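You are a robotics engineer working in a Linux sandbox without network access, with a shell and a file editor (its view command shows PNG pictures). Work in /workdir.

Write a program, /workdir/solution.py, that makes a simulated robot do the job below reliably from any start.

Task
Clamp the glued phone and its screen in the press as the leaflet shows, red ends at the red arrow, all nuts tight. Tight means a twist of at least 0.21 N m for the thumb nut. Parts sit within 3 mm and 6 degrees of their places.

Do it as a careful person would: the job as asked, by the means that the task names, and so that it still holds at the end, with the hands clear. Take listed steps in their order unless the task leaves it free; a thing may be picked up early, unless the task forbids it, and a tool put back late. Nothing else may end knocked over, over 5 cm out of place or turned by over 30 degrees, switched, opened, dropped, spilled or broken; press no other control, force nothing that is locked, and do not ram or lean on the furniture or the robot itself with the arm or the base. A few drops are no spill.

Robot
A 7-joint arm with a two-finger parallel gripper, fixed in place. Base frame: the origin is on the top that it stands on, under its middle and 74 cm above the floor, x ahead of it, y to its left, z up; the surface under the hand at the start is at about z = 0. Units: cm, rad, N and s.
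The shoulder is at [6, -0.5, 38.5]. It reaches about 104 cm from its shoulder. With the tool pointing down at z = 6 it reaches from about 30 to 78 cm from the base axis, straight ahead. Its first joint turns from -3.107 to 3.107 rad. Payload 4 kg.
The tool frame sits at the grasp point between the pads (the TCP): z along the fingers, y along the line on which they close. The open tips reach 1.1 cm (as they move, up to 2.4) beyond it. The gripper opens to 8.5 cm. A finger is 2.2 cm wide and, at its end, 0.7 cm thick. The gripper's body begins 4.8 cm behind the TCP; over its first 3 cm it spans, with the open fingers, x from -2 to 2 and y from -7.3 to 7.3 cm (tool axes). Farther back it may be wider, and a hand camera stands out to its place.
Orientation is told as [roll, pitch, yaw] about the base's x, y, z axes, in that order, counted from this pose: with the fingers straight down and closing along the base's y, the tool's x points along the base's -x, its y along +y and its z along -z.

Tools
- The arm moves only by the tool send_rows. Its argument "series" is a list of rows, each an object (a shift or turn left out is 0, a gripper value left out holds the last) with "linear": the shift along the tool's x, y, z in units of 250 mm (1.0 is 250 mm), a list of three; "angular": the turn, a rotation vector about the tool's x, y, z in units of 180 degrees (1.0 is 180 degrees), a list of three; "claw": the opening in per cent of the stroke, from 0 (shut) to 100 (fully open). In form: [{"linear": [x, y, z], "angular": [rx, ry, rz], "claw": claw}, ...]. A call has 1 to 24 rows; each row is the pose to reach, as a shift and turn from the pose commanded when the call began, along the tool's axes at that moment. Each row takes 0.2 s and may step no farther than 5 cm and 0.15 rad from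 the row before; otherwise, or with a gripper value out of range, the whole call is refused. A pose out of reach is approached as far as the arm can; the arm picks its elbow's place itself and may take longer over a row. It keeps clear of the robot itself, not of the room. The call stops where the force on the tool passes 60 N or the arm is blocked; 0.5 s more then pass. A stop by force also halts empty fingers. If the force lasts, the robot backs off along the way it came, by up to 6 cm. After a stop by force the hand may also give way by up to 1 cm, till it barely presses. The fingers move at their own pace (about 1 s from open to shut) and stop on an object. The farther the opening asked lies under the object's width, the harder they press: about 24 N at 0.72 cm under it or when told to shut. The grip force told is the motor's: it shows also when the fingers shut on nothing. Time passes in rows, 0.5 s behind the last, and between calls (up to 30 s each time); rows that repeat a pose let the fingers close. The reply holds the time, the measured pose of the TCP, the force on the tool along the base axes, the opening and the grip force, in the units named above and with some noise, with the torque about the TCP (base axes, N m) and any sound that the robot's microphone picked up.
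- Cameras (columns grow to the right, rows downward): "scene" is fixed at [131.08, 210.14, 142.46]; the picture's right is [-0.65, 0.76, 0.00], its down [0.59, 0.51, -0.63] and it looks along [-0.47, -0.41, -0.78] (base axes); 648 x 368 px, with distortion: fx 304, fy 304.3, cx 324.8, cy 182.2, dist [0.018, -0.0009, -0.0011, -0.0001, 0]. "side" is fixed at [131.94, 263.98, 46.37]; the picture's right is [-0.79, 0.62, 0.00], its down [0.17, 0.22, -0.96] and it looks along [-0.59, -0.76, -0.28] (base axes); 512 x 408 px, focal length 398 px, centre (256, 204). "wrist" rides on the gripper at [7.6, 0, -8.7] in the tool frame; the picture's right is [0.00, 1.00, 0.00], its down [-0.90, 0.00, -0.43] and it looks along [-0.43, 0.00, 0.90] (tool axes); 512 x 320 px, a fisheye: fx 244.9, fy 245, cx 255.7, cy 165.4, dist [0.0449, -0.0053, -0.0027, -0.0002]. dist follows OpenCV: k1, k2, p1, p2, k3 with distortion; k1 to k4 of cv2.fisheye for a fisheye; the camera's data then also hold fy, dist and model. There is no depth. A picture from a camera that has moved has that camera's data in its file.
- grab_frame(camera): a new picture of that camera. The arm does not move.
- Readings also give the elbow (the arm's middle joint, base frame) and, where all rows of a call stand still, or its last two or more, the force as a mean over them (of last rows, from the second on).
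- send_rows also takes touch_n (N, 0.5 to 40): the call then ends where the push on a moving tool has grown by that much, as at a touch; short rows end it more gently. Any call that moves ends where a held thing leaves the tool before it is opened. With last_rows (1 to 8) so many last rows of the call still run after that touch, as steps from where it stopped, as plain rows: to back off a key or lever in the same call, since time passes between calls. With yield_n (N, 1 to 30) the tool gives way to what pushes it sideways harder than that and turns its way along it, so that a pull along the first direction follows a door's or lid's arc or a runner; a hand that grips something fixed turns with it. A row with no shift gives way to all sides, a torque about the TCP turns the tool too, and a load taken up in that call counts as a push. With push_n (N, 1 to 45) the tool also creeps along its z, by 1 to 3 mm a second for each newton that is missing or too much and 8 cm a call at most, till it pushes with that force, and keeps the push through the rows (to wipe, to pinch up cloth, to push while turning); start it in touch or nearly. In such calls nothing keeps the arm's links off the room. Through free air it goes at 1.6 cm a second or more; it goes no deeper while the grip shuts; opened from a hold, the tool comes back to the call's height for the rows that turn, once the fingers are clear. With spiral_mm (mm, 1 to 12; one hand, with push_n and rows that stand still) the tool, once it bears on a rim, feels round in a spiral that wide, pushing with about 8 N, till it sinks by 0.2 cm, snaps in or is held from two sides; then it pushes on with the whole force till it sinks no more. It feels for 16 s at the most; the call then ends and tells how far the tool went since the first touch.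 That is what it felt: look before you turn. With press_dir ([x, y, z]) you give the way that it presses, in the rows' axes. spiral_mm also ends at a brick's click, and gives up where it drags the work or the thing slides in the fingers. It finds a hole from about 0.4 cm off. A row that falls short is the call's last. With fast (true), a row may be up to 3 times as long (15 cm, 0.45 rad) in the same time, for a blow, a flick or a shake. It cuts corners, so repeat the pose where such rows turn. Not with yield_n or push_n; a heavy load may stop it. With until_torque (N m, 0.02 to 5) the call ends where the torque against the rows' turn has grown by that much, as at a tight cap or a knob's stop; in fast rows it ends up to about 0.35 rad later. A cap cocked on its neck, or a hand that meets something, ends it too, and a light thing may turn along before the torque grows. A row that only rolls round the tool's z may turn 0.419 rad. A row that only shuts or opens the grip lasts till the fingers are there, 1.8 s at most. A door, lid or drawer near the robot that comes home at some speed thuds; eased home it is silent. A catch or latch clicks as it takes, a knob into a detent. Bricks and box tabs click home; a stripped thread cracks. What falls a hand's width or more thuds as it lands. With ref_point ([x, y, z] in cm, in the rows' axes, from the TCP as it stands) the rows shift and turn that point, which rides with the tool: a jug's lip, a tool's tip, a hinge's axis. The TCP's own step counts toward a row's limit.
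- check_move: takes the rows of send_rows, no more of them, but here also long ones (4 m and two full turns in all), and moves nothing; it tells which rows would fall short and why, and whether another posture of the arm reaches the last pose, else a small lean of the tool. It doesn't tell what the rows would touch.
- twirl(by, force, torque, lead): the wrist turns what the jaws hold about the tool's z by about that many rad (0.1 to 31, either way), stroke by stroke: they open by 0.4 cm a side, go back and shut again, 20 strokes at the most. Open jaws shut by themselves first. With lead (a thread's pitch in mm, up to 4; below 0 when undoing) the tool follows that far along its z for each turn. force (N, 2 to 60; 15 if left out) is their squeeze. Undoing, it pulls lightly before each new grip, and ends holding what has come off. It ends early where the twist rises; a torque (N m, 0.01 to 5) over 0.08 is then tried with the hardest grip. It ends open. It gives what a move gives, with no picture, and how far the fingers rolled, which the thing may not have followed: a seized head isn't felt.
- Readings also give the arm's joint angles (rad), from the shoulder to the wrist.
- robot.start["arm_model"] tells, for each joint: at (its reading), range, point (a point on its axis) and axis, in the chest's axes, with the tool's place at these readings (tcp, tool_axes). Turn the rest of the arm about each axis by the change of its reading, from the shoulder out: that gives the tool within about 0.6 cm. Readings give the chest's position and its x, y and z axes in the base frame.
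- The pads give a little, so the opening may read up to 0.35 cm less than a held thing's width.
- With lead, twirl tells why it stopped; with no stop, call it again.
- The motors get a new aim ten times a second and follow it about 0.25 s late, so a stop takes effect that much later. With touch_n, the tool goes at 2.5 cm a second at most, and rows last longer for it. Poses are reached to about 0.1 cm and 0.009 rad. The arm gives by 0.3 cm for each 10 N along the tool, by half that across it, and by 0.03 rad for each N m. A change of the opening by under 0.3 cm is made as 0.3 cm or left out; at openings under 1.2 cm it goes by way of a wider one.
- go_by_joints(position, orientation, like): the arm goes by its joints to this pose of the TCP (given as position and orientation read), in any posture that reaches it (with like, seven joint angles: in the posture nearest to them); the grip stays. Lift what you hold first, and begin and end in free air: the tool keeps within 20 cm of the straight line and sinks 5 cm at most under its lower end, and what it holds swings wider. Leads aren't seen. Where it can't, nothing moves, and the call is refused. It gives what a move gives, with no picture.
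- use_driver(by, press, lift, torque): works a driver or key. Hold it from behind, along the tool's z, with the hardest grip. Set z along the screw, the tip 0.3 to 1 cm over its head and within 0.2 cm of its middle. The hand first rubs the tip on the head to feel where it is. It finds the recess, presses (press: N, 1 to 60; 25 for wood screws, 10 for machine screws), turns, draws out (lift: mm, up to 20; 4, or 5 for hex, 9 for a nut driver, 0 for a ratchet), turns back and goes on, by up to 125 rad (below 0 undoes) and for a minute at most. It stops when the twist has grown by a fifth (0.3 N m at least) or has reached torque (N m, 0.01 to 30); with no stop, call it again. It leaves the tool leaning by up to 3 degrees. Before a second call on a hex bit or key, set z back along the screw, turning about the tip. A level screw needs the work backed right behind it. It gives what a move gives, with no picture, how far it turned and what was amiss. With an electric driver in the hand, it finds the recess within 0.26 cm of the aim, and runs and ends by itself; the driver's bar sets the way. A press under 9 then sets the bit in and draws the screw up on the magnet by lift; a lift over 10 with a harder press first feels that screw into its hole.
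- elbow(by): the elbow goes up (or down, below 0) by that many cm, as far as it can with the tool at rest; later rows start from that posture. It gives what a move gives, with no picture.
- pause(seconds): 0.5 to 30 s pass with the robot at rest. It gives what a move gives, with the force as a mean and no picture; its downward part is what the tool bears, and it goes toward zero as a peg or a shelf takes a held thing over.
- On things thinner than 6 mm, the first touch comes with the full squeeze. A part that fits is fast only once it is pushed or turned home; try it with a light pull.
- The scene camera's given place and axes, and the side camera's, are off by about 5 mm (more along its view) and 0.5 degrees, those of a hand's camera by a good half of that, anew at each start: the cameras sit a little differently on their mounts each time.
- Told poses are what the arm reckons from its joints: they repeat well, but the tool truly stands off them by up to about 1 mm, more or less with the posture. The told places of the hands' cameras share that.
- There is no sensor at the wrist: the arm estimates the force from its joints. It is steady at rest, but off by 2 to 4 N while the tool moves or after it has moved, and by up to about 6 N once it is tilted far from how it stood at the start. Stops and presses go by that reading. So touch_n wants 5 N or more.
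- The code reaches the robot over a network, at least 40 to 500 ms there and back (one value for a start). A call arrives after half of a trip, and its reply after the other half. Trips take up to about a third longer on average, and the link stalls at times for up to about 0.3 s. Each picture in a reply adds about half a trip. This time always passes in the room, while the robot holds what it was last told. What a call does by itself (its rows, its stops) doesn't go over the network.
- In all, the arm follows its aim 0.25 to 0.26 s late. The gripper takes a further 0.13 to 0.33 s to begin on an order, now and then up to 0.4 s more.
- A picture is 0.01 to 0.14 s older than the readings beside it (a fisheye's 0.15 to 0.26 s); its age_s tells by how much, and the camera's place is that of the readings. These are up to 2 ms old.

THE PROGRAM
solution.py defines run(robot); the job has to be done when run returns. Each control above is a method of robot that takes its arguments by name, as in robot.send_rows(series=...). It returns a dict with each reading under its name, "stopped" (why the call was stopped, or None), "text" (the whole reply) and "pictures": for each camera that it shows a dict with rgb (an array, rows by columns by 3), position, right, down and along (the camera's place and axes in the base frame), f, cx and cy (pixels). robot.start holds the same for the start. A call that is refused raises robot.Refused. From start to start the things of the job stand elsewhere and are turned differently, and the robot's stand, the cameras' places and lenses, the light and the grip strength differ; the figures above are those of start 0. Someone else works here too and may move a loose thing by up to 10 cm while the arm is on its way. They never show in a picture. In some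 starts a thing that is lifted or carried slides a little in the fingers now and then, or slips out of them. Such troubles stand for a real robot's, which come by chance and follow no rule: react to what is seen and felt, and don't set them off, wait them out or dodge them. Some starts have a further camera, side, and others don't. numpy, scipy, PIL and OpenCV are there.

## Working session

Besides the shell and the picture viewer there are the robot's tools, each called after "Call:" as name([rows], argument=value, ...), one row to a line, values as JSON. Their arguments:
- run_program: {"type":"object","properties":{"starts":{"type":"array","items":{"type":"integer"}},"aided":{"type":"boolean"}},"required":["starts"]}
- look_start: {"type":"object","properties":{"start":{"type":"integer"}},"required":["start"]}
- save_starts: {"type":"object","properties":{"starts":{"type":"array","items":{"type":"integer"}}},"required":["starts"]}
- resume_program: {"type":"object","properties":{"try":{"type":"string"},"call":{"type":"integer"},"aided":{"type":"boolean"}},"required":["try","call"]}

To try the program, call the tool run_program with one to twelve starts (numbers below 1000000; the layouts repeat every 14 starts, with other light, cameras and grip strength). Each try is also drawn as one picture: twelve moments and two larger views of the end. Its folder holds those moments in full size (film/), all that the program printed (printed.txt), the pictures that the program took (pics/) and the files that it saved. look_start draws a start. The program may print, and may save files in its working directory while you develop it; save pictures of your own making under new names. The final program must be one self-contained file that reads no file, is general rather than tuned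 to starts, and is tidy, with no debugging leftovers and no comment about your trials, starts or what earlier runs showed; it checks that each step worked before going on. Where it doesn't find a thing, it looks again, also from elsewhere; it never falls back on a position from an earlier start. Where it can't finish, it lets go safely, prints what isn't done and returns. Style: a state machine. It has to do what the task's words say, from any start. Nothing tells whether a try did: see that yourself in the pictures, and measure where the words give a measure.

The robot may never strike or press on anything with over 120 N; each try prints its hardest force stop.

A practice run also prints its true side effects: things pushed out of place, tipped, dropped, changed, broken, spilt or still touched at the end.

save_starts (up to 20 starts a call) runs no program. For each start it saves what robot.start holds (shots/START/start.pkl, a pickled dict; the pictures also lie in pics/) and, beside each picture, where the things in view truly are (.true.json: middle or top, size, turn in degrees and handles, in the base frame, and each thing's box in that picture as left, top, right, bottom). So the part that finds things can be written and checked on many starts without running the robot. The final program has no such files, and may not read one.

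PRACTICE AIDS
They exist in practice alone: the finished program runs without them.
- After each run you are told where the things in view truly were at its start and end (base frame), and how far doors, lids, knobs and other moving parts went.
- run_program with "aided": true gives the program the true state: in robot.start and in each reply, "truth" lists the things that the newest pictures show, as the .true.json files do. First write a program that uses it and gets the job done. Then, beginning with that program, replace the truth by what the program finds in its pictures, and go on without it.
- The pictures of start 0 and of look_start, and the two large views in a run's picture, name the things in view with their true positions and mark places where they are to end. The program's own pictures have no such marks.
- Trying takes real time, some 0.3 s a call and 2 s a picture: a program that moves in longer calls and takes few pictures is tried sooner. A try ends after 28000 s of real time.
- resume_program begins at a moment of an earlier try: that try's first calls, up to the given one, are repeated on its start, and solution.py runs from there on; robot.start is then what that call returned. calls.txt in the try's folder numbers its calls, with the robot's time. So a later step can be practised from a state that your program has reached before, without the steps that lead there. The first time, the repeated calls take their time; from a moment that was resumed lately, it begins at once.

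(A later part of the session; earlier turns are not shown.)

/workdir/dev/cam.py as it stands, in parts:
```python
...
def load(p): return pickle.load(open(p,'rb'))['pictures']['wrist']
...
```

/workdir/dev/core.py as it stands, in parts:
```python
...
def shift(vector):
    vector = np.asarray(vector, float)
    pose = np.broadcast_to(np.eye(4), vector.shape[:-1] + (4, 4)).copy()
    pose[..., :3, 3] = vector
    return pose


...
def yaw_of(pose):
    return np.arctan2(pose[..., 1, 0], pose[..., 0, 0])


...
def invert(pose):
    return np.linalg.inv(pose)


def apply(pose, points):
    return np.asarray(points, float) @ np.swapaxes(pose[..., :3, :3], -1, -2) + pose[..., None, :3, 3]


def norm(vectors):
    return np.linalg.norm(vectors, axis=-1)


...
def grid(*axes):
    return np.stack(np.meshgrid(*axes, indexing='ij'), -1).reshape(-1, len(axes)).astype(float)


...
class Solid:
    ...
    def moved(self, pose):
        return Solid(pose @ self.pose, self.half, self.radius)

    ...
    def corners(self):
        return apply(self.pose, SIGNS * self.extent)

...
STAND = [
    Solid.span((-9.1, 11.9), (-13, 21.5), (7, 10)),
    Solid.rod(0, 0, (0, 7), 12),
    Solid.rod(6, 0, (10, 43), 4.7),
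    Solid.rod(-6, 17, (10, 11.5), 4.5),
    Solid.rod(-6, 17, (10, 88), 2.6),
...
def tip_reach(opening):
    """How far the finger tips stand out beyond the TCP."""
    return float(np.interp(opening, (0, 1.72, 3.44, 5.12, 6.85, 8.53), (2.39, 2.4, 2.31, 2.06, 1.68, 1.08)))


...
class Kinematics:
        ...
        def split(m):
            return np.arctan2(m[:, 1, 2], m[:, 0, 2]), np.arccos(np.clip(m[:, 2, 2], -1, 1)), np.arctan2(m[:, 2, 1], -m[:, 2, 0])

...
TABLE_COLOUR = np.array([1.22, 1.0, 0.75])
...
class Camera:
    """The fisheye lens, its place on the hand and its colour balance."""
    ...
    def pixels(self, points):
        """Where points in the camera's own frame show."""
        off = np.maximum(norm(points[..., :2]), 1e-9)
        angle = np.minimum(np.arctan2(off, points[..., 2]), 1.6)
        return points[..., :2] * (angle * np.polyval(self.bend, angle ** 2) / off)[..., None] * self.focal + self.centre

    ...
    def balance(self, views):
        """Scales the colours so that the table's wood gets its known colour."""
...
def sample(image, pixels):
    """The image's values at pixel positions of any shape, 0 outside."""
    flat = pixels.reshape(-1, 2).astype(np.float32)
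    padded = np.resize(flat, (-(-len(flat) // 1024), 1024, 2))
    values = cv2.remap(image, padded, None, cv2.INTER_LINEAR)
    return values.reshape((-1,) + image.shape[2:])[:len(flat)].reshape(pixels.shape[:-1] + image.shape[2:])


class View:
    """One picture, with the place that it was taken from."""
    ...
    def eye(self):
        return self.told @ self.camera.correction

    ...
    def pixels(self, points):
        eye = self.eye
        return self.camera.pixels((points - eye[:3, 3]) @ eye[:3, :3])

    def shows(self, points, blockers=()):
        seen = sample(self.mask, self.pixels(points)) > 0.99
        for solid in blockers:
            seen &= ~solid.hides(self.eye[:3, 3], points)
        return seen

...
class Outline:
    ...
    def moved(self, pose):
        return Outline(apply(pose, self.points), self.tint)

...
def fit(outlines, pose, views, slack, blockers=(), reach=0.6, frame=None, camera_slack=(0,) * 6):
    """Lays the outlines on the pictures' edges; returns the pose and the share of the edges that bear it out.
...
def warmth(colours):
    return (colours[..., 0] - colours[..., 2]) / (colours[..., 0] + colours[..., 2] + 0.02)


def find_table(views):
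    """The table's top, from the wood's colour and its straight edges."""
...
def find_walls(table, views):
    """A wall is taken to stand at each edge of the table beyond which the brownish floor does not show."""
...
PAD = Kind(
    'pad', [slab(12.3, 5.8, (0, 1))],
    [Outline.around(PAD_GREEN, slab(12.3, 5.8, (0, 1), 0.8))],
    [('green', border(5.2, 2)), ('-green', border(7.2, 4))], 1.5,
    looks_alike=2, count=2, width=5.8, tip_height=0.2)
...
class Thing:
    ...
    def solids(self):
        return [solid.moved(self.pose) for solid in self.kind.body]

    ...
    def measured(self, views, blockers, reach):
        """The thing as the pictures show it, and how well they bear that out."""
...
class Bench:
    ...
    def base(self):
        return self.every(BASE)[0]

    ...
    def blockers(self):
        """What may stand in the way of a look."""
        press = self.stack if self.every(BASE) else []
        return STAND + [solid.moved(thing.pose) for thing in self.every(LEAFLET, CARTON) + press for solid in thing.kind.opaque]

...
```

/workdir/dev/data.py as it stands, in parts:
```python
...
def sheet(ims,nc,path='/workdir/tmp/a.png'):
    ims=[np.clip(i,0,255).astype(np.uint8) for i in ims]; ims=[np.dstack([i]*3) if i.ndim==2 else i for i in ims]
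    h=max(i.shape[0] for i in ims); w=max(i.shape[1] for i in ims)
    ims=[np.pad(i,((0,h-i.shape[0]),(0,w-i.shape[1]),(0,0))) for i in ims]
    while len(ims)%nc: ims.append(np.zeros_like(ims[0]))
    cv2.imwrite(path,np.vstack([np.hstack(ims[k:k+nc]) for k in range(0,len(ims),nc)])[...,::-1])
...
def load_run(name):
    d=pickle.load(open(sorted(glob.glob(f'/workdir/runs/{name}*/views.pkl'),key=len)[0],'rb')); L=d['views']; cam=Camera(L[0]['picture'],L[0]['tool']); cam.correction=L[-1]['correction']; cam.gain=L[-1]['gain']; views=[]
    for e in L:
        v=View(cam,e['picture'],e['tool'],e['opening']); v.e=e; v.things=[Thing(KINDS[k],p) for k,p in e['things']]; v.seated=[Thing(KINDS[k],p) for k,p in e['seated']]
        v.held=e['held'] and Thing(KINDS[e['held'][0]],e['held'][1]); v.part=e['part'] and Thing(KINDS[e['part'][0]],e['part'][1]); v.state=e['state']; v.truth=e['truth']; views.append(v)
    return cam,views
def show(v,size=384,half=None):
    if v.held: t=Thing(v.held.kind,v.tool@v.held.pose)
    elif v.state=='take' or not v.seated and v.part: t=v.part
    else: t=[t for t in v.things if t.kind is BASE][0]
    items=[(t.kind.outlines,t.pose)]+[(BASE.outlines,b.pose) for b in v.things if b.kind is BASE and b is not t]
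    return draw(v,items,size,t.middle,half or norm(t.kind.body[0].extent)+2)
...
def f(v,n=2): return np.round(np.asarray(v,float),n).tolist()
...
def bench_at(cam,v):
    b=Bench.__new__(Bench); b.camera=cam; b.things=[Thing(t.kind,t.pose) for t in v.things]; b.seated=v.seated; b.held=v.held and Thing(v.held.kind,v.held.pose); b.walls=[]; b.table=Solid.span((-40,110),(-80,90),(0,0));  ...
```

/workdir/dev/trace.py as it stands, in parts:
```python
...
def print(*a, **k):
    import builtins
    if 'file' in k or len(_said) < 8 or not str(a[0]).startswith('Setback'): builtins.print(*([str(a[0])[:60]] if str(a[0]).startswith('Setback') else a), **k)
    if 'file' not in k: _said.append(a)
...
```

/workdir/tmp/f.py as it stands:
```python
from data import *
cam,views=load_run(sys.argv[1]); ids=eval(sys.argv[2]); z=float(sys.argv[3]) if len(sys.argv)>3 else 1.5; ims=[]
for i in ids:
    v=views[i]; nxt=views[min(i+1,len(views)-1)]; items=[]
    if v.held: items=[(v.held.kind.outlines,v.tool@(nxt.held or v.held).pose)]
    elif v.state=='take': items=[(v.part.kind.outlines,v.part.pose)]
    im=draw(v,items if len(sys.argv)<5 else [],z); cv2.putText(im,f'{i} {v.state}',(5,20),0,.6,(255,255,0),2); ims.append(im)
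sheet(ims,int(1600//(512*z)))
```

```bash
cd /workdir; cat lg; cat tmp/lc; grep -n "^[A-Z]" runs/023_start50/log.txt | awk '{print $1,$2,$3,$4,$5,$6}' | tail -110 | cut -c1-60 | paste -sd' ' | fold -w 220
```

```text
#!/bin/sh
# lg RUN [from-pattern] [to-pattern]: compact log
sed -e 's/; the commanded pose.*//' -e 's/send_rows//' -e 's/the force on the tool changed by as much as was asked/TOUCH/' -e "s/'touch_n': /t/" -e 's/, /,/g' -e 's/-0\.0\([],]\)/0\1/g' -e 's/\.0\([],]\)/\1/g' /workdir/runs/$1*/log.txt | sed -n "/${2:-.}/,/${3:-NEVER}/p" | cut -c1-200
#!/bin/sh
# lc RUN fromcall tocall : compact log between call numbers, no fits unless $4
./lg $1 | awk -v a=$2 -v b=$3 -v f=$4 '{ if (match($0,/#[0-9]+/)) n=substr($0,RSTART+1,RLENGTH-1)+0; if (n>=a && n<=b && (f!="" || $1!="fit") && $1!="KEY") print }' | sed -e 's/ g [0-9.]* op/ op/; s/ ([0-9]*s)//; s/ left [0-9]*//; s/ t [0-9]* \[/ [/' | cut -c1-${W:-150}
240:CARRY #256 pad left 13 (618s) 243:SEAT #260 pad left 13 (624s) 254:CONFIRM #271 pad left 13 (643s) 258:CHOOSE #273 pad left 13 (645s) 260:CHOOSE #273 phone left 12 (645s) 262:DRAG #273 phone left 12 (744s) 274:CHOOSE
 #285 phone left 12 (781s) 276:EXAMINE #285 phone left 12 (781s) 279:CHOOSE #294 phone left 12 (798s) 281:TAKE #294 phone left 12 (800s) 296:CARRY #307 phone left 12 (822s) 298:PARK #309 phone left 12 (825s) 305:CHOOSE #
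317 phone left 12 (842s) 307:TAKE #317 phone left 12 (843s) 322:CARRY #328 phone left 12 (860s) 325:SEAT #332 phone left 12 (867s) 336:CONFIRM #343 phone left 12 (888s) 340:CHOOSE #345 phone left 12 (890s) 342:CHOOSE #34
5 screen left 11 (890s) 344:TAKE #345 screen left 11 (897s) 359:CARRY #359 screen left 11 (921s) 361:PARK #361 screen left 11 (924s) 368:CHOOSE #368 screen left 11 (947s) 370:TAKE #368 screen left 11 (948s) 385:CARRY #37
9 screen left 11 (963s) 388:SEAT #383 screen left 11 (973s) 399:CONFIRM #394 screen left 11 (995s) 403:CHOOSE #396 screen left 11 (996s) 405:CHOOSE #396 pad left 10 (996s) 407:EXAMINE #396 pad left 10 (996s) 410:CHOOSE #
406 pad left 10 (1011s) 412:TAKE #406 pad left 10 (1012s) 427:CARRY #420 pad left 10 (1029s) 432:SEAT #429 pad left 10 (1049s) 438:CARRY #435 pad left 10 (1058s) 441:SEAT #438 pad left 10 (1061s) 447:CARRY #444 pad left 
10 (1069s) 450:SEAT #447 pad left 10 (1073s) 456:CARRY #453 pad left 10 (1080s) 459:SEAT #456 pad left 10 (1083s) 465:CARRY #462 pad left 10 (1092s) 468:SEAT #465 pad left 10 (1095s) 474:CARRY #471 pad left 10 (1104s) 47
7:SEAT #474 pad left 10 (1107s) 483:CARRY #480 pad left 10 (1116s) 486:SEAT #483 pad left 10 (1119s) 492:CARRY #489 pad left 10 (1126s) 495:SEAT #492 pad left 10 (1129s) 501:CARRY #498 pad left 10 (1138s) 504:SEAT #501 p
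ad left 10 (1141s) 510:CARRY #507 pad left 10 (1151s) 513:SEAT #510 pad left 10 (1154s) 519:CARRY #516 pad left 10 (1163s) 522:SEAT #519 pad left 10 (1166s) 528:CARRY #525 pad left 10 (1174s) 531:SEAT #528 pad left 10 (1
177s) 537:CARRY #534 pad left 10 (1185s) 540:SEAT #537 pad left 10 (1188s) 546:CARRY #543 pad left 10 (1196s) 549:SEAT #546 pad left 10 (1199s) 555:CARRY #552 pad left 10 (1208s) 558:SEAT #555 pad left 10 (1212s) 564:CAR
RY #561 pad left 10 (1221s) 567:SEAT #564 pad left 10 (1224s) 573:CARRY #570 pad left 10 (1233s) 576:SEAT #573 pad left 10 (1236s) 582:CARRY #579 pad left 10 (1245s) 585:SEAT #582 pad left 10 (1248s) 591:CARRY #588 pad l
eft 10 (1256s) 594:SEAT #591 pad left 10 (1259s) 600:CARRY #597 pad left 10 (1268s) 603:SEAT #600 pad left 10 (1272s) 609:CARRY #606 pad left 10 (1280s) 612:SEAT #609 pad left 10 (1283s) 618:CARRY #615 pad left 10 (1291s
) 621:SEAT #618 pad left 10 (1294s) 627:CARRY #624 pad left 10 (1303s) 630:SEAT #627 pad left 10 (1306s) 636:CARRY #633 pad left 10 (1314s) 639:SEAT #636 pad left 10 (1317s) 645:CARRY #642 pad left 10 (1325s) 648:SEAT #6
45 pad left 10 (1328s) 654:CARRY #651 pad left 10 (1336s) 657:SEAT #654 pad left 10 (1339s) 663:CARRY #660 pad left 10 (1347s) 666:SEAT #663 pad left 10 (1350s) 672:CARRY #669 pad left 10 (1358s) 675:SEAT #672 pad left 1
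0 (1361s) 681:CARRY #678 pad left 10 (1370s) 684:SEAT #681 pad left 10 (1374s) 690:CARRY #687 pad left 10 (1384s) 693:SEAT #690 pad left 10 (1388s) 699:CARRY #696 pad left 10 (1398s) 702:SEAT #699 pad left 10 (1402s) 708
:CARRY #705 pad left 10 (1413s) 711:SEAT #708 pad left 10 (1416s) 717:CARRY #714 pad left 10 (1427s) 720:SEAT #717 pad left 10 (1431s) 726:CARRY #723 pad left 10 (1443s) 729:SEAT #726 pad left 10 (1447s) 735:CARRY #732 p
ad left 10 (1457s) 738:SEAT #735 pad left 10 (1460s) 744:CARRY #741 pad left 10 (1470s) 747:SEAT #744 pad left 10 (1474s) 753:CARRY #750 pad left 10 (1483s) 756:SEAT #753 pad left 10 (1487s) 762:CARRY #759 pad left 10 (1
496s) 765:GIVE_UP #762 pad left 10 (1500s) 766:RECOVER #762 pad left 10 (1500s) 768:PARK #763 pad left 10 (1501s)
```

```bash
cd /workdir && head -40 runs/023_start44/log.txt | cut -c1-220
```

```text
SURVEY #0 peg left 19 (0s)
  #1 send_rows  t 2 [54.31, 2.96, 38.05] F [0.0, -1.0, -1.0] g 0.0 op 8.52 
   KEY time_s 2.0
   KEY position [54.31, 2.96, 38.05]
   KEY orientation [0.002, -0.005, 0.0]
   KEY contact_force [0.2, -1.2, -1.1]
   KEY ft_torque [0.18, -0.06, -0.13]
   KEY opening 8.52
   KEY grasp_force 0.0
   KEY joint angles [-0.525, 0.66, -1.089, 1.356, 0.579, 1.457, 2.609]
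   KEY elbow [27.51, -13.51, 72.1]
   KEY joints allow a turn about the tool's z of [6.283, -0.873]
   KEY chest position [-0.01, 0.0, 38.47]
   KEY chest axes [[1.0, 0.0, 0.0], [0.0, 1.0, 0.0], [0.0, 0.0, 1.0]]
AFTER_SETBACK #19 peg left 19 (34s) the base is not to be seen
RECOVER #19 peg left 19 (34s)
SURVEY #19 peg left 19 (34s)
  #20 send_rows  t 48 [32.38, -18.05, 38.05] F [-0.0, -0.0, -0.0] g 0.1 op 8.52 
AFTER_SETBACK #33 peg left 19 (67s) the base is not to be seen
RECOVER #33 peg left 19 (67s)
SURVEY #33 peg left 19 (67s)
  #34 send_rows  t 80 [34.55, -36.06, 38.05] F [0.0, -1.0, -1.0] g 0.2 op 8.52 
AFTER_SETBACK #50 peg left 19 (110s) the base is not to be seen
RECOVER #50 peg left 19 (110s)
SURVEY #50 peg left 19 (110s)
  #51 send_rows  t 124 [43.94, -25.95, 38.02] F [-0.0, -1.0, -1.0] g 0.0 op 8.52 
AFTER_SETBACK #67 peg left 19 (156s) the base is not to be seen
RECOVER #67 peg left 19 (156s)
SURVEY #67 peg left 19 (156s)
  #68 send_rows  t 168 [17.59, -29.85, 38.1] F [0.0, -1.0, -1.0] g 0.1 op 8.52 
  fit base v24x8 s=0.96 d=[0.13, -0.12, -0.02] r=[0.0, 0.0, 1.3] z=-0.02 err [-0.02, 0.02, -0.02] yaw -0.4 tilt 0.0/0 [-0.13, 0.14, -0.24] [-0.32, -0.14, -0.42]
CALIBRATE #99 peg left 19 (307s)
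  fit base v28x4 s=0.96 d=[-0.1, -0.35, -0.0] r=[0.0, 0.0, 0.9] z=-0.00 err [0.04, 0.07, -0.0] yaw -0.8 tilt 0.0/0 [-0.25, 0.23, -0.22] [-0.35, -0.16, -0.01]
  missing {} walls 2 seated 0 
CHOOSE #112 peg left 19 (383s)
  move cost 1.6 at [55.6, 4.7, 4.0] lean 0 q [0.1, 0.8, -0.0, 1.7, 0.0, 0.7, -1.4] 
TAKE #112 peg left 19 (385s)
  #113 send_rows {'claw': 39} t 319 [53.95, 16.55, 11.05] F [-0.0, -1.0, -0.0] g 0.0 op 3.31 
   KEY mean force [-0.18, -1.2, -0.24]
  fit peg v29x1 s=1.00 d=[0.1, 0.05, -0.0] r=[0.0, 0.0, 0.1] z=0.01 err [0.11, 0.03, 0.01] yaw 0.0 tilt 0.0/0
```

```bash
cd /workdir && sed -n 412,450p runs/023_start50/log.txt | cut -c1-190; ./py tmp/f.py 023_start44 "[0,1,2,3,4,5,6,7,8]" 1
```

```text
TAKE #406 pad left 10 (1012s)
  #407 send_rows {'claw': 90} t 873 [30.22, 29.64, 15.96] F [-0.0, -0.0, 1.0] g 0.1 op 7.68 
  fit pad v93x1 s=1.00 d=[-0.05, -0.03, -0.17] r=[-0.7, 1.0, -0.2] z=-0.08 err [0.03, 0.04, -0.08] yaw 0.3 tilt 0.5/0
  fit pad v93x1 s=1.00 d=[0.01, -0.03, -0.01] r=[-0.0, -0.0, 0.0] z=-0.01 err [0.04, 0.01, -0.01] yaw 0.3 tilt 0.0/0
  fit pad v93x1 s=1.00 d=[-0.01, 0.04, -0.07] r=[-0.1, -0.6, -0.0] z=-0.08 err [0.03, 0.05, -0.08] yaw 0.3 tilt 0.6/0
  fit pad v93x1 s=1.00 d=[0.01, -0.04, -0.01] r=[-0.0, -0.0, 0.0] z=-0.01 err [0.04, 0.01, -0.01] yaw 0.3 tilt 0.0/0
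  #414 send_rows {'touch_n': 10} t 890 [24.05, 0.42, 6.79] F [-1.0, -1.0, 0.0] g 0.0 op 7.68 
  fit pad v94x1 s=1.00 d=[-0.02, 0.05, -0.06] r=[-0.1, -0.3, 0.0] z=-0.07 err [0.02, 0.05, -0.07] yaw 0.3 tilt 0.4/0
  fit pad v94x1 s=1.00 d=[0.01, -0.03, -0.02] r=[-0.0, -0.0, -0.0] z=-0.02 err [0.03, 0.03, -0.02] yaw 0.3 tilt 0.0/0
  fit pad v94x2 s=1.00 d=[0.0, 0.01, -0.03] r=[-0.1, -0.5, -0.0] z=-0.04 err [0.03, 0.03, -0.04] yaw 0.3 tilt 0.5/0
  fit pad v94x2 s=1.00 d=[0.0, -0.01, -0.02] r=[-0.1, -0.0, 0.0] z=-0.02 err [0.03, 0.02, -0.02] yaw 0.3 tilt 0.1/0
  #417 send_rows {'touch_n': 10} t 894 [23.78, 1.01, 3.89] F [0.0, -1.0, 1.0] g 0.1 op 7.68 
  #418 send_rows {'touch_n': 8} t 896 [23.78, 1.27, 2.39] F [-1.0, -2.0, 1.0] g 0.0 op 7.68 
  #419 send_rows {'claw': 56} t 899 [23.85, 1.25, 2.47] F [2.0, -3.0, 7.0] g 30.2 op 5.55 
  #420 send_rows  t 902 [24.44, -0.83, 13.14] F [-1.0, -0.0, -2.0] g 29.6 op 5.55 
CARRY #420 pad left 10 (1029s)
  fit pad v95x1 s=0.83 d=[-0.03, 0.11, -0.08] r=[0.1, -0.0, -0.0] z=10.64 err [-0.01, 0.0, -0.06] yaw 0.6 tilt 0.3/0
  #423 send_rows  t 906 [24.38, -0.77, 21.09] F [-0.0, -0.0, -2.0] g 30.1 op 5.55 
  #424 send_rows  t 911 [37.25, -38.3, 34.64] F [-2.0, -2.0, -3.0] g 30.2 op 5.55 
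  move cost 0.5 at [31.1, 28.5, 5.8] lean 24 q [0.7, 0.8, 0.0, 1.8, -0.3, 0.9, -0.4] 
SEAT #429 pad left 10 (1049s)
  fit pad v96x1 s=0.73 d=[-0.01, -0.03, -0.03] r=[-0.2, 0.0, -0.5] z=9.78 err [0.02, 0.02, -0.02] yaw -0.5 tilt 0.2/0
  fit base v96x1 s=0.81 d=[0.06, -0.02, -0.02] r=[0.0, 0.0, 0.0] z=0.01 err [0.14, -0.02, 0.01] yaw 0.1 tilt 0.0/0
  #432 send_rows {'touch_n': 10} t 930 [31.17, 28.48, 7.66] F [0.0, -2.0, 1.0] g 29.4 op 5.55 
  fit pad v97x1 s=0.41 d=[0.02, 0.01, 0.0] r=[0.1, -0.0, 0.4] z=5.18 err [0.03, 0.05, -0.02] yaw 0.4 tilt 0.3/1
  #435 send_rows  t 933 [31.23, 28.48, 12.29] F [-1.0, -2.0, -3.0] g 30.0 op 5.55 
CARRY #435 pad left 10 (1058s)
  fit pad v98x1 s=0.71 d=[0.04, 0.03, 0.07] r=[0.2, -0.0, 0.5] z=9.81 err [0.08, -0.03, 0.01] yaw 0.5 tilt 0.2/1
  move cost 0.5 at [31.2, 28.5, 5.8] lean 24 q [0.7, 0.8, 0.0, 1.8, -0.3, 0.9, -0.4] 
SEAT #438 pad left 10 (1061s)
  fit pad v99x1 s=0.75 d=[-0.04, -0.02, -0.02] r=[-0.2, 0.1, -0.3] z=9.77 err [-0.03, 0.0, -0.03] yaw -0.3 tilt 0.2/0
  fit base v99x1 s=0.74 d=[-0.02, 0.01, 0.0] r=[0.0, 0.0, -0.1] z=0.01 err [0.12, -0.01, 0.01] yaw -0.0 tilt 0.0/0
  #441 send_rows {'touch_n': 10} t 941 [31.22, 28.51, 7.63] F [-0.0, -1.0, -0.0] g 30.2 op 5.55 
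  fit pad v100x1 s=0.42 d=[0.02, -0.0, -0.02] r=[-0.1, -0.0, 0.2] z=5.19 err [0.07, -0.02, -0.01] yaw 0.3 tilt 0.5/1
  #444 send_rows  t 945 [31.17, 28.45, 12.36] F [-1.0, -0.0, -2.0] g 30.1 op 5.55 
CARRY #444 pad left 10 (1069s)
  fit pad v101x1 s=0.74 d=[-0.0, -0.01, -0.01] r=[-0.1, -0.0, 0.1] z=9.83 err [-0.01, 0.01, -0.07] yaw 0.2 tilt 0.5/1
  move cost 0.5 at [31.2, 28.5, 5.8] lean 24 q [0.7, 0.8, 0.0, 1.8, -0.3, 0.9, -0.4] 
SEAT #447 pad left 10 (1073s)
```

View /workdir/tmp/a.png

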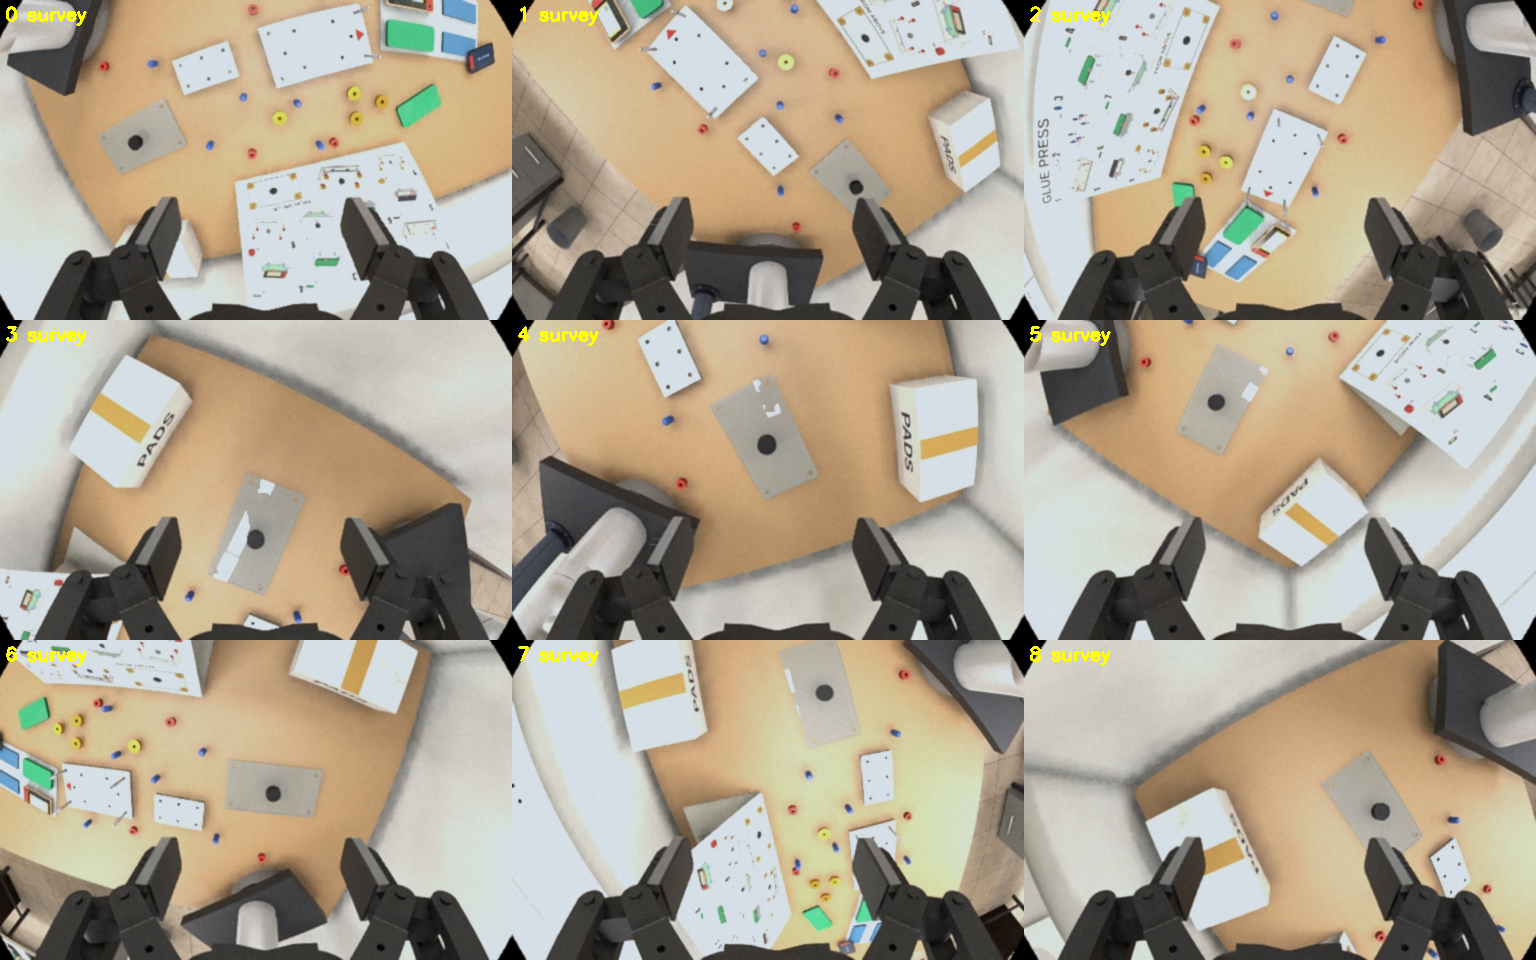

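```bash
cd /workdir && cat > tmp/q1.py <<'EOF'
from data import *
cam,V=load_run('023_start44')
ims=[]
def tab(views):
    axis = np.arange(-130, 150)
    points = grid(axis, axis, [0])
    total, colours = np.zeros(len(points)), np.zeros((len(points), 3))
    for view in views:
        distance = norm(points - view.eye[:3, 3])
        weight = view.shows(points, STAND) * (distance < 135) / distance ** 2
        total += weight
        colours += weight[:, None] * sample(view.colours, view.pixels(points))
    colours = cv2.GaussianBlur((colours / (total[:, None] + 1e-12)).reshape(len(axis), -1, 3), (0, 0), 0.7)
    warm=warmth(colours)
    return colours*150, np.dstack([(warm>.195)*255,(warm>.16)*255,(warm>.13)*255])
for a,b in ((0,3),(0,5),(5,8),(5,9)):
    cam.gain=TABLE_COLOUR / (185, 148, 105); vs=[View(cam,v.e['picture'],v.tool,v.opening) for v in V[a:b]]; cam.balance(vs[:3]); t=find_table(vs); print(a,b,f(cam.gain*150),f(t.pose[:3,3],0),f(t.half,0),round(np.degrees(yaw_of(t.pose))),len(find_walls(t,vs)))
    ims+=tab(vs)
sheet(ims,4)
cam,V=load_run('023_start50')
sheet([show(V[i],384) for i in (95,96,97,100)],4,'/workdir/tmp/b.png')
EOF
./py tmp/q1.py; ./py - <<'EOF'
import pickle,numpy as np
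import sys; sys.path.insert(0,'/workdir/dev')
from core import *
t,w,_=pickle.load(open('/workdir/tmp/bench2.pkl','rb')); print(t.pose[:3,3],t.half,np.degrees(yaw_of(t.pose)),len(w))
EOF
```

```text
0 3 [0.71, 0.74, 0.79] [29.0, -14.0, 0.0] [31.0, 41.0, 0.0] 45 3
0 5 [0.71, 0.74, 0.79] [27.0, -17.0, 0.0] [26.0, 40.0, 0.0] 45 3
5 8 [0.73, 0.78, 0.82] [26.0, -23.0, 0.0] [22.0, 38.0, 0.0] 45 3
5 9 [0.73, 0.78, 0.82] [26.0, -23.0, 0.0] [22.0, 38.0, 0.0] 45 3
[56.40627542 13.02004403  0.        ] (np.float64(68.91446226600601), np.float64(40.56258310158046), np.float64(0.0)) 44.75 2
```

View /workdir/tmp/a.png

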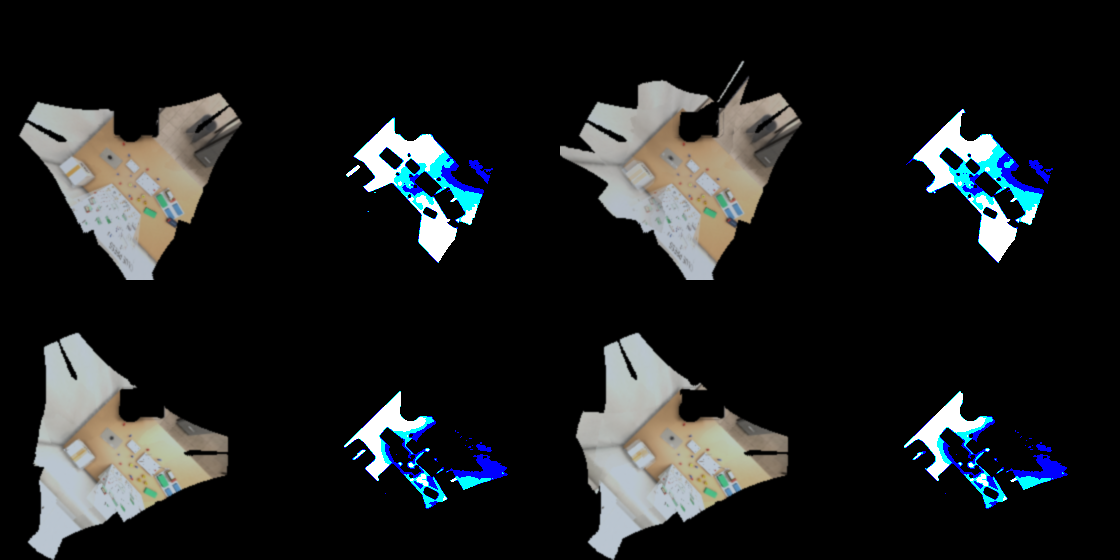

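View /workdir/tmp/b.png

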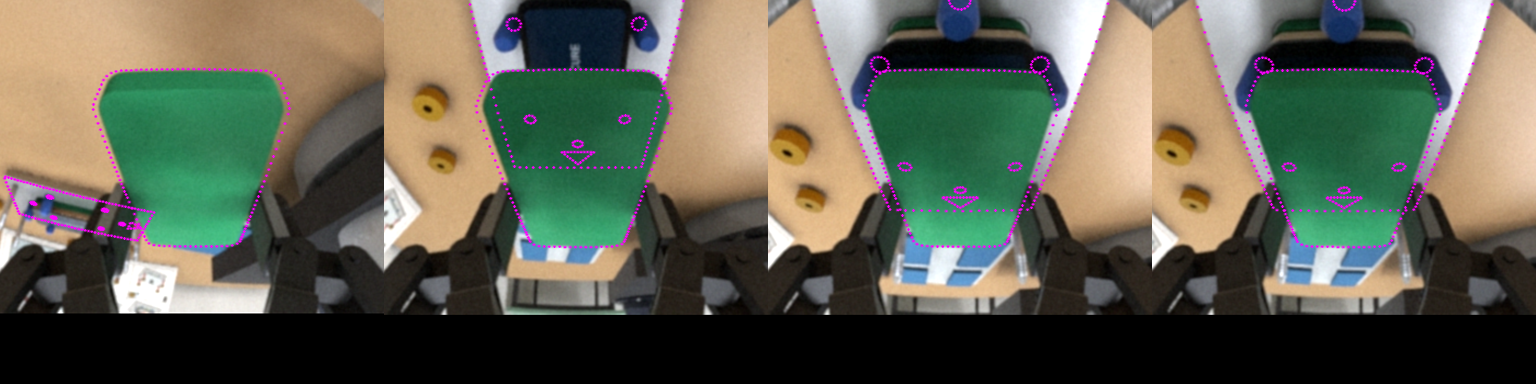

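```bash
cd /workdir && cat > tmp/q2.py <<'EOF'
from data import *
import core
tints=[(-1,.38,0),(-0.7,0.7,-0.7),(-0.8,0.6,-0.45),(-0.7,0.8,-0.7),(-0.7,0.9,-0.7)]
res={t:[] for t in tints}
for run in sorted(glob.glob('/workdir/runs/02[23]_start*')):
    cam,V=load_run(os.path.basename(run))
    for i,v in enumerate(V):
        held=v.held and v.held.kind is PAD and v.state in('seat','carry'); take=v.state=='take' and v.part.kind is PAD; conf=v.state=='confirm' and len(v.seated) in(6,9)
        if not(held or take or conf) or ('023_start50' in run and i>101): continue
        ts=[t for t in v.truth or [] if t['name']=='silicone pad']
        if not ts: continue
        for t in tints:
            PAD.outlines[0].tint=t; b=bench_at(cam,v)
            if held:
                pads = v.tool @ shift(Z * (tip_reach(v.opening) - 0.5)); sq=np.diag([1,v.opening/5.8,1,1])
                pose,s=fit([o.moved(sq) for o in PAD.outlines],v.tool@v.held.pose,[v],(0.4,0.02,0.4,0.01,0.1,0.01),reach=.7,frame=pads)
            else:
                th=v.part if take else Thing(PAD,b.base.pose@shift(Z*(1.4 if len(v.seated)==6 else 3.35)))
                th,s=th.measured([v],b.blockers()+b.base.solids[1:],0.9); pose=th.pose
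            c=apply(pose,[[0,0,.5]])[0]; tr=min(ts,key=lambda t:norm(c-t['centre']))
            res[t].append((0 if held else 1 if take else 2,s,norm((c-tr['centre'])[:2]),abs(c[2]-tr['centre'][2])))
for t in tints:
    r=np.array(res[t])
    for k in range(3):
        q=r[r[:,0]==k]; print(t,['held','take','conf'][k],len(q),'support',f(np.percentile(q[:,1],(0,3,10,50))),'xy',f(np.percentile(q[:,2],(50,90,97,100))),'z',f(np.percentile(q[:,3],(50,90,97,100))))
EOF
cat > tmp/q3.py <<'EOF'
from data import *
S=[]
for run in sorted(glob.glob('/workdir/runs/0[12][0-9]_start*')):
    if not os.path.exists(run+'/views.pkl'): continue
    try: cam,V=load_run(os.path.basename(run))
    except Exception as e: continue
    vs=[v for v in V if v.state=='survey']
    if len(vs)<3: continue
    n=int(run.split('start')[1].split('_')[0])
    S.append((os.path.basename(run),n,[(v.e['picture'],v.tool,v.opening) for v in vs[:11]]))
seen={}
for s in S: seen[s[1]]=s
pickle.dump(list(seen.values()),open('/workdir/tmp/surveys.pkl','wb')); print(len(seen),sorted(seen))
EOF
(timeout 570 ./py tmp/q2.py > tmp/o1.txt 2>&1 & timeout 570 ./py tmp/q3.py > tmp/o2.txt 2>&1; wait; cat tmp/o1.txt tmp/o2.txt)
```

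```text
(-1, 0.38, 0) held 187 support [0.41, 0.47, 0.61, 0.82] xy [0.07, 0.14, 0.23, 0.48] z [0.04, 0.07, 0.09, 0.15]
(-1, 0.38, 0) take 90 support [0.04, 0.61, 0.7, 0.94] xy [0.06, 0.12, 0.18, 7.92] z [0.03, 0.13, 0.25, 1.15]
(-1, 0.38, 0) conf 40 support [0.51, 0.58, 0.6, 0.85] xy [0.09, 0.17, 0.2, 0.22] z [0.06, 0.12, 0.14, 0.18]
(-0.7, 0.7, -0.7) held 187 support [0.46, 0.56, 0.66, 0.86] xy [0.07, 0.14, 0.21, 0.49] z [0.03, 0.07, 0.1, 0.14]
(-0.7, 0.7, -0.7) take 90 support [0.08, 0.66, 0.87, 0.96] xy [0.06, 0.13, 0.17, 7.87] z [0.03, 0.13, 0.23, 1.16]
(-0.7, 0.7, -0.7) conf 40 support [0.56, 0.58, 0.63, 0.86] xy [0.09, 0.17, 0.21, 0.22] z [0.05, 0.1, 0.15, 0.2]
(-0.8, 0.6, -0.45) held 187 support [0.42, 0.53, 0.65, 0.84] xy [0.07, 0.14, 0.2, 0.43] z [0.03, 0.07, 0.1, 0.15]
(-0.8, 0.6, -0.45) take 90 support [0.05, 0.67, 0.85, 0.97] xy [0.06, 0.13, 0.18, 7.8] z [0.03, 0.13, 0.24, 1.16]
(-0.8, 0.6, -0.45) conf 40 support [0.55, 0.58, 0.61, 0.86] xy [0.09, 0.17, 0.21, 0.22] z [0.05, 0.12, 0.14, 0.21]
(-0.7, 0.8, -0.7) held 187 support [0.43, 0.57, 0.69, 0.89] xy [0.07, 0.13, 0.18, 0.23] z [0.03, 0.07, 0.09, 0.14]
(-0.7, 0.8, -0.7) take 90 support [0.06, 0.7, 0.91, 0.98] xy [0.06, 0.12, 0.18, 7.83] z [0.03, 0.13, 0.23, 1.15]
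(-0.7, 0.8, -0.7) conf 40 support [0.61, 0.62, 0.65, 0.88] xy [0.09, 0.17, 0.21, 0.22] z [0.06, 0.12, 0.15, 0.18]
(-0.7, 0.9, -0.7) held 187 support [0.46, 0.62, 0.71, 0.93] xy [0.07, 0.13, 0.17, 0.23] z [0.03, 0.07, 0.09, 0.14]
(-0.7, 0.9, -0.7) take 90 support [0.05, 0.73, 0.94, 0.99] xy [0.06, 0.13, 0.2, 7.86] z [0.03, 0.13, 0.23, 1.15]
(-0.7, 0.9, -0.7) conf 40 support [0.65, 0.68, 0.69, 0.91] xy [0.09, 0.17, 0.21, 0.22] z [0.06, 0.12, 0.15, 0.16]
33 [0, 1, 2, 4, 6, 12, 14, 15, 18, 19, 20, 22, 23, 24, 25, 27, 33, 35, 41, 42, 43, 44, 45, 46, 47, 48, 49, 50, 51, 52, 53, 54, 55]
```

```bash
cd /workdir && sed -i 's/^tints=.*/tints=[(-0.7,1.0,-0.7),(-0.7,1.1,-0.7),(-0.8,1.0,-0.6),(-0.9,1.2,-0.9)]/' tmp/q2.py && cat > tmp/q4.py <<'EOF'
from data import *
S=pickle.load(open('/workdir/tmp/surveys.pkl','rb')); ims=[]
for name,n,L in S:
    cam=Camera(L[0][0],L[0][1]); vs=[View(cam,*l) for l in L]; cam.balance(vs[:3]); ref,w,_=pickle.load(open(f'/workdir/tmp/bench{n%14}.pkl','rb')); out=[]
    for k in (3,5,11):
        t=find_table(vs[:k]); c=apply(invert(ref.pose),t.corners()); lo,hi=c.min(0)[:2],c.max(0)[:2]; h=np.array(ref.half[:2])
        out.append(f'{f(np.r_[-h-lo,hi-h],0)} w{len(find_walls(t,vs[:k]))}'.replace('.0','').replace(' ',''))
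    print(n,n%14,len(w),*out)
EOF
(timeout 570 ./py tmp/q2.py > tmp/o1.txt 2>&1 & timeout 570 ./py tmp/q4.py > tmp/o2.txt 2>&1; wait; cat tmp/o1.txt tmp/o2.txt)
```

```text
(-0.7, 1.0, -0.7) held 187 support [0.48, 0.68, 0.77, 0.96] xy [0.06, 0.13, 0.17, 0.19] z [0.03, 0.07, 0.09, 0.14]
(-0.7, 1.0, -0.7) take 90 support [0.04, 0.77, 0.95, 0.99] xy [0.06, 0.13, 0.21, 7.65] z [0.03, 0.13, 0.23, 1.15]
(-0.7, 1.0, -0.7) conf 40 support [0.67, 0.69, 0.76, 0.93] xy [0.09, 0.17, 0.21, 0.22] z [0.06, 0.13, 0.14, 0.14]
(-0.7, 1.1, -0.7) held 187 support [0.54, 0.72, 0.83, 0.98] xy [0.06, 0.13, 0.16, 0.18] z [0.03, 0.07, 0.08, 0.14]
(-0.7, 1.1, -0.7) take 90 support [0.0, 0.77, 0.96, 1.0] xy [0.05, 0.13, 0.23, 8.08] z [0.03, 0.14, 0.21, 1.15]
(-0.7, 1.1, -0.7) conf 40 support [0.77, 0.8, 0.82, 0.96] xy [0.09, 0.18, 0.22, 0.25] z [0.07, 0.13, 0.14, 0.14]
(-0.8, 1.0, -0.6) held 187 support [0.49, 0.69, 0.78, 0.97] xy [0.06, 0.13, 0.17, 0.19] z [0.03, 0.07, 0.08, 0.14]
(-0.8, 1.0, -0.6) take 90 support [0.06, 0.76, 0.96, 1.0] xy [0.06, 0.13, 0.21, 7.79] z [0.03, 0.13, 0.22, 1.16]
(-0.8, 1.0, -0.6) conf 40 support [0.7, 0.71, 0.78, 0.94] xy [0.09, 0.18, 0.21, 0.23] z [0.07, 0.13, 0.14, 0.14]
(-0.9, 1.2, -0.9) held 187 support [0.47, 0.67, 0.78, 0.95] xy [0.07, 0.13, 0.17, 0.22] z [0.03, 0.07, 0.09, 0.14]
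(-0.9, 1.2, -0.9) take 90 support [0.05, 0.79, 0.96, 0.99] xy [0.06, 0.13, 0.2, 7.91] z [0.03, 0.13, 0.23, 1.15]
(-0.9, 1.2, -0.9) conf 40 support [0.72, 0.72, 0.76, 0.91] xy [0.09, 0.17, 0.21, 0.22] z [0.06, 0.11, 0.15, 0.15]
0 0 2 [-1,-1,-23,-4]w3 [-1,-1,1,-1]w3 [0,-1,1,-1]w2
14 0 2 [-0,-1,0,-1]w2 [-0,-2,-0,-1]w2 [-0,-1,-0,-1]w2
15 1 2 [-1,1,1,-1]w2 [-0,1,1,-1]w2 [-0,1,1,-1]w2
19 5 2 [-1,0,-1,-1]w3 [-1,1,1,-0]w2 [-0,1,1,0]w2
27 13 1 [-1,-0,12,-0]w3 [-0,-0,12,0]w2 [-0,0,13,1]w2
4 4 2 [-0,-1,1,0]w2 [-0,0,0,0]w2 [-1,0,-0,0]w2
6 6 2 [0,0,0,-0]w3 [0,0,0,0]w2 [0,1,0,-0]w2
1 1 2 [-0,1,-16,-3]w3 [-1,0,1,-2]w3 [-1,0,1,-1]w2
12 12 2 [-0,-18,-0,-1]w2 [-0,1,-0,-1]w2 [-1,-1,-0,0]w2
2 2 2 [-1,-1,0,0]w2 [-1,1,0,-0]w2 [0,1,-0,-0]w2
18 4 2 [1,0,1,0]w3 [-0,0,0,-0]w2 [-0,0,-0,-0]w2
20 6 2 [1,1,1,1]w2 [1,1,1,1]w2 [1,1,1,1]w2
22 8 2 [-1,1,1,-0]w3 [1,1,1,-1]w2 [1,-0,1,-0]w2
24 10 2 [0,-0,-1,-1]w3 [0,-0,-0,-1]w2 [0,-0,-0,-1]w2
25 11 3 [-0,-0,-0,1]w2 [-0,0,-0,0]w2 [0,1,-0,-0]w2
33 5 2 [-0,1,0,-1]w3 [-0,2,1,-1]w2 [-0,2,1,-0]w2
35 7 2 [0,0,2,1]w3 [0,0,2,1]w2 [0,0,2,1]w2
41 13 1 [1,-16,11,0]w2 [1,-3,13,0]w2 [-0,-1,12,1]w2
23 9 2 [-0,2,0,-1]w2 [-0,1,1,-1]w3 [0,1,1,-1]w3
42 0 2 [1,0,-22,-2]w3 [0,-0,0,-1]w3 [0,-1,0,-1]w2
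45 3 2 [-1,-1,-0,-1]w3 [-1,-0,-0,-0]w2 [-0,0,1,0]w2
46 4 2 [-0,-1,0,-0]w2 [-0,1,0,-0]w2 [-0,0,-0,-0]w2
47 5 2 [-0,2,1,0]w2 [0,2,1,0]w2 [-0,2,1,0]w2
48 6 2 [1,1,1,1]w2 [1,1,1,1]w2 [1,1,1,1]w2
49 7 2 [1,1,1,1]w2 [0,1,2,1]w2 [0,1,2,1]w2
50 8 2 [2,1,-0,1]w2 [2,1,1,1]w2 [2,1,1,1]w2
51 9 2 [-0,2,-1,-1]w3 [0,2,-0,-1]w3 [0,2,1,-1]w2
52 10 2 [0,-0,-1,-1]w2 [0,-0,-0,-1]w2 [0,-0,-0,-1]w2
55 13 1 [-0,0,12,-0]w2 [0,-0,12,0]w2 [0,-0,12,0]w2
43 1 2 [-2,1,0,-1]w3 [-0,1,0,-1]w3 [-1,0,0,-1]w2
44 2 2 [-1,-0,-76,-1]w3 [-1,1,-85,-2]w3 [-0,0,-95,-4]w3
53 11 3 [-0,0,-16,-1]w3 [-1,1,0,0]w3 [-1,1,0,0]w3
54 12 2 [0,-1,0,-0]w3 [0,-1,0,0]w2 [-0,-1,0,0]w2
```

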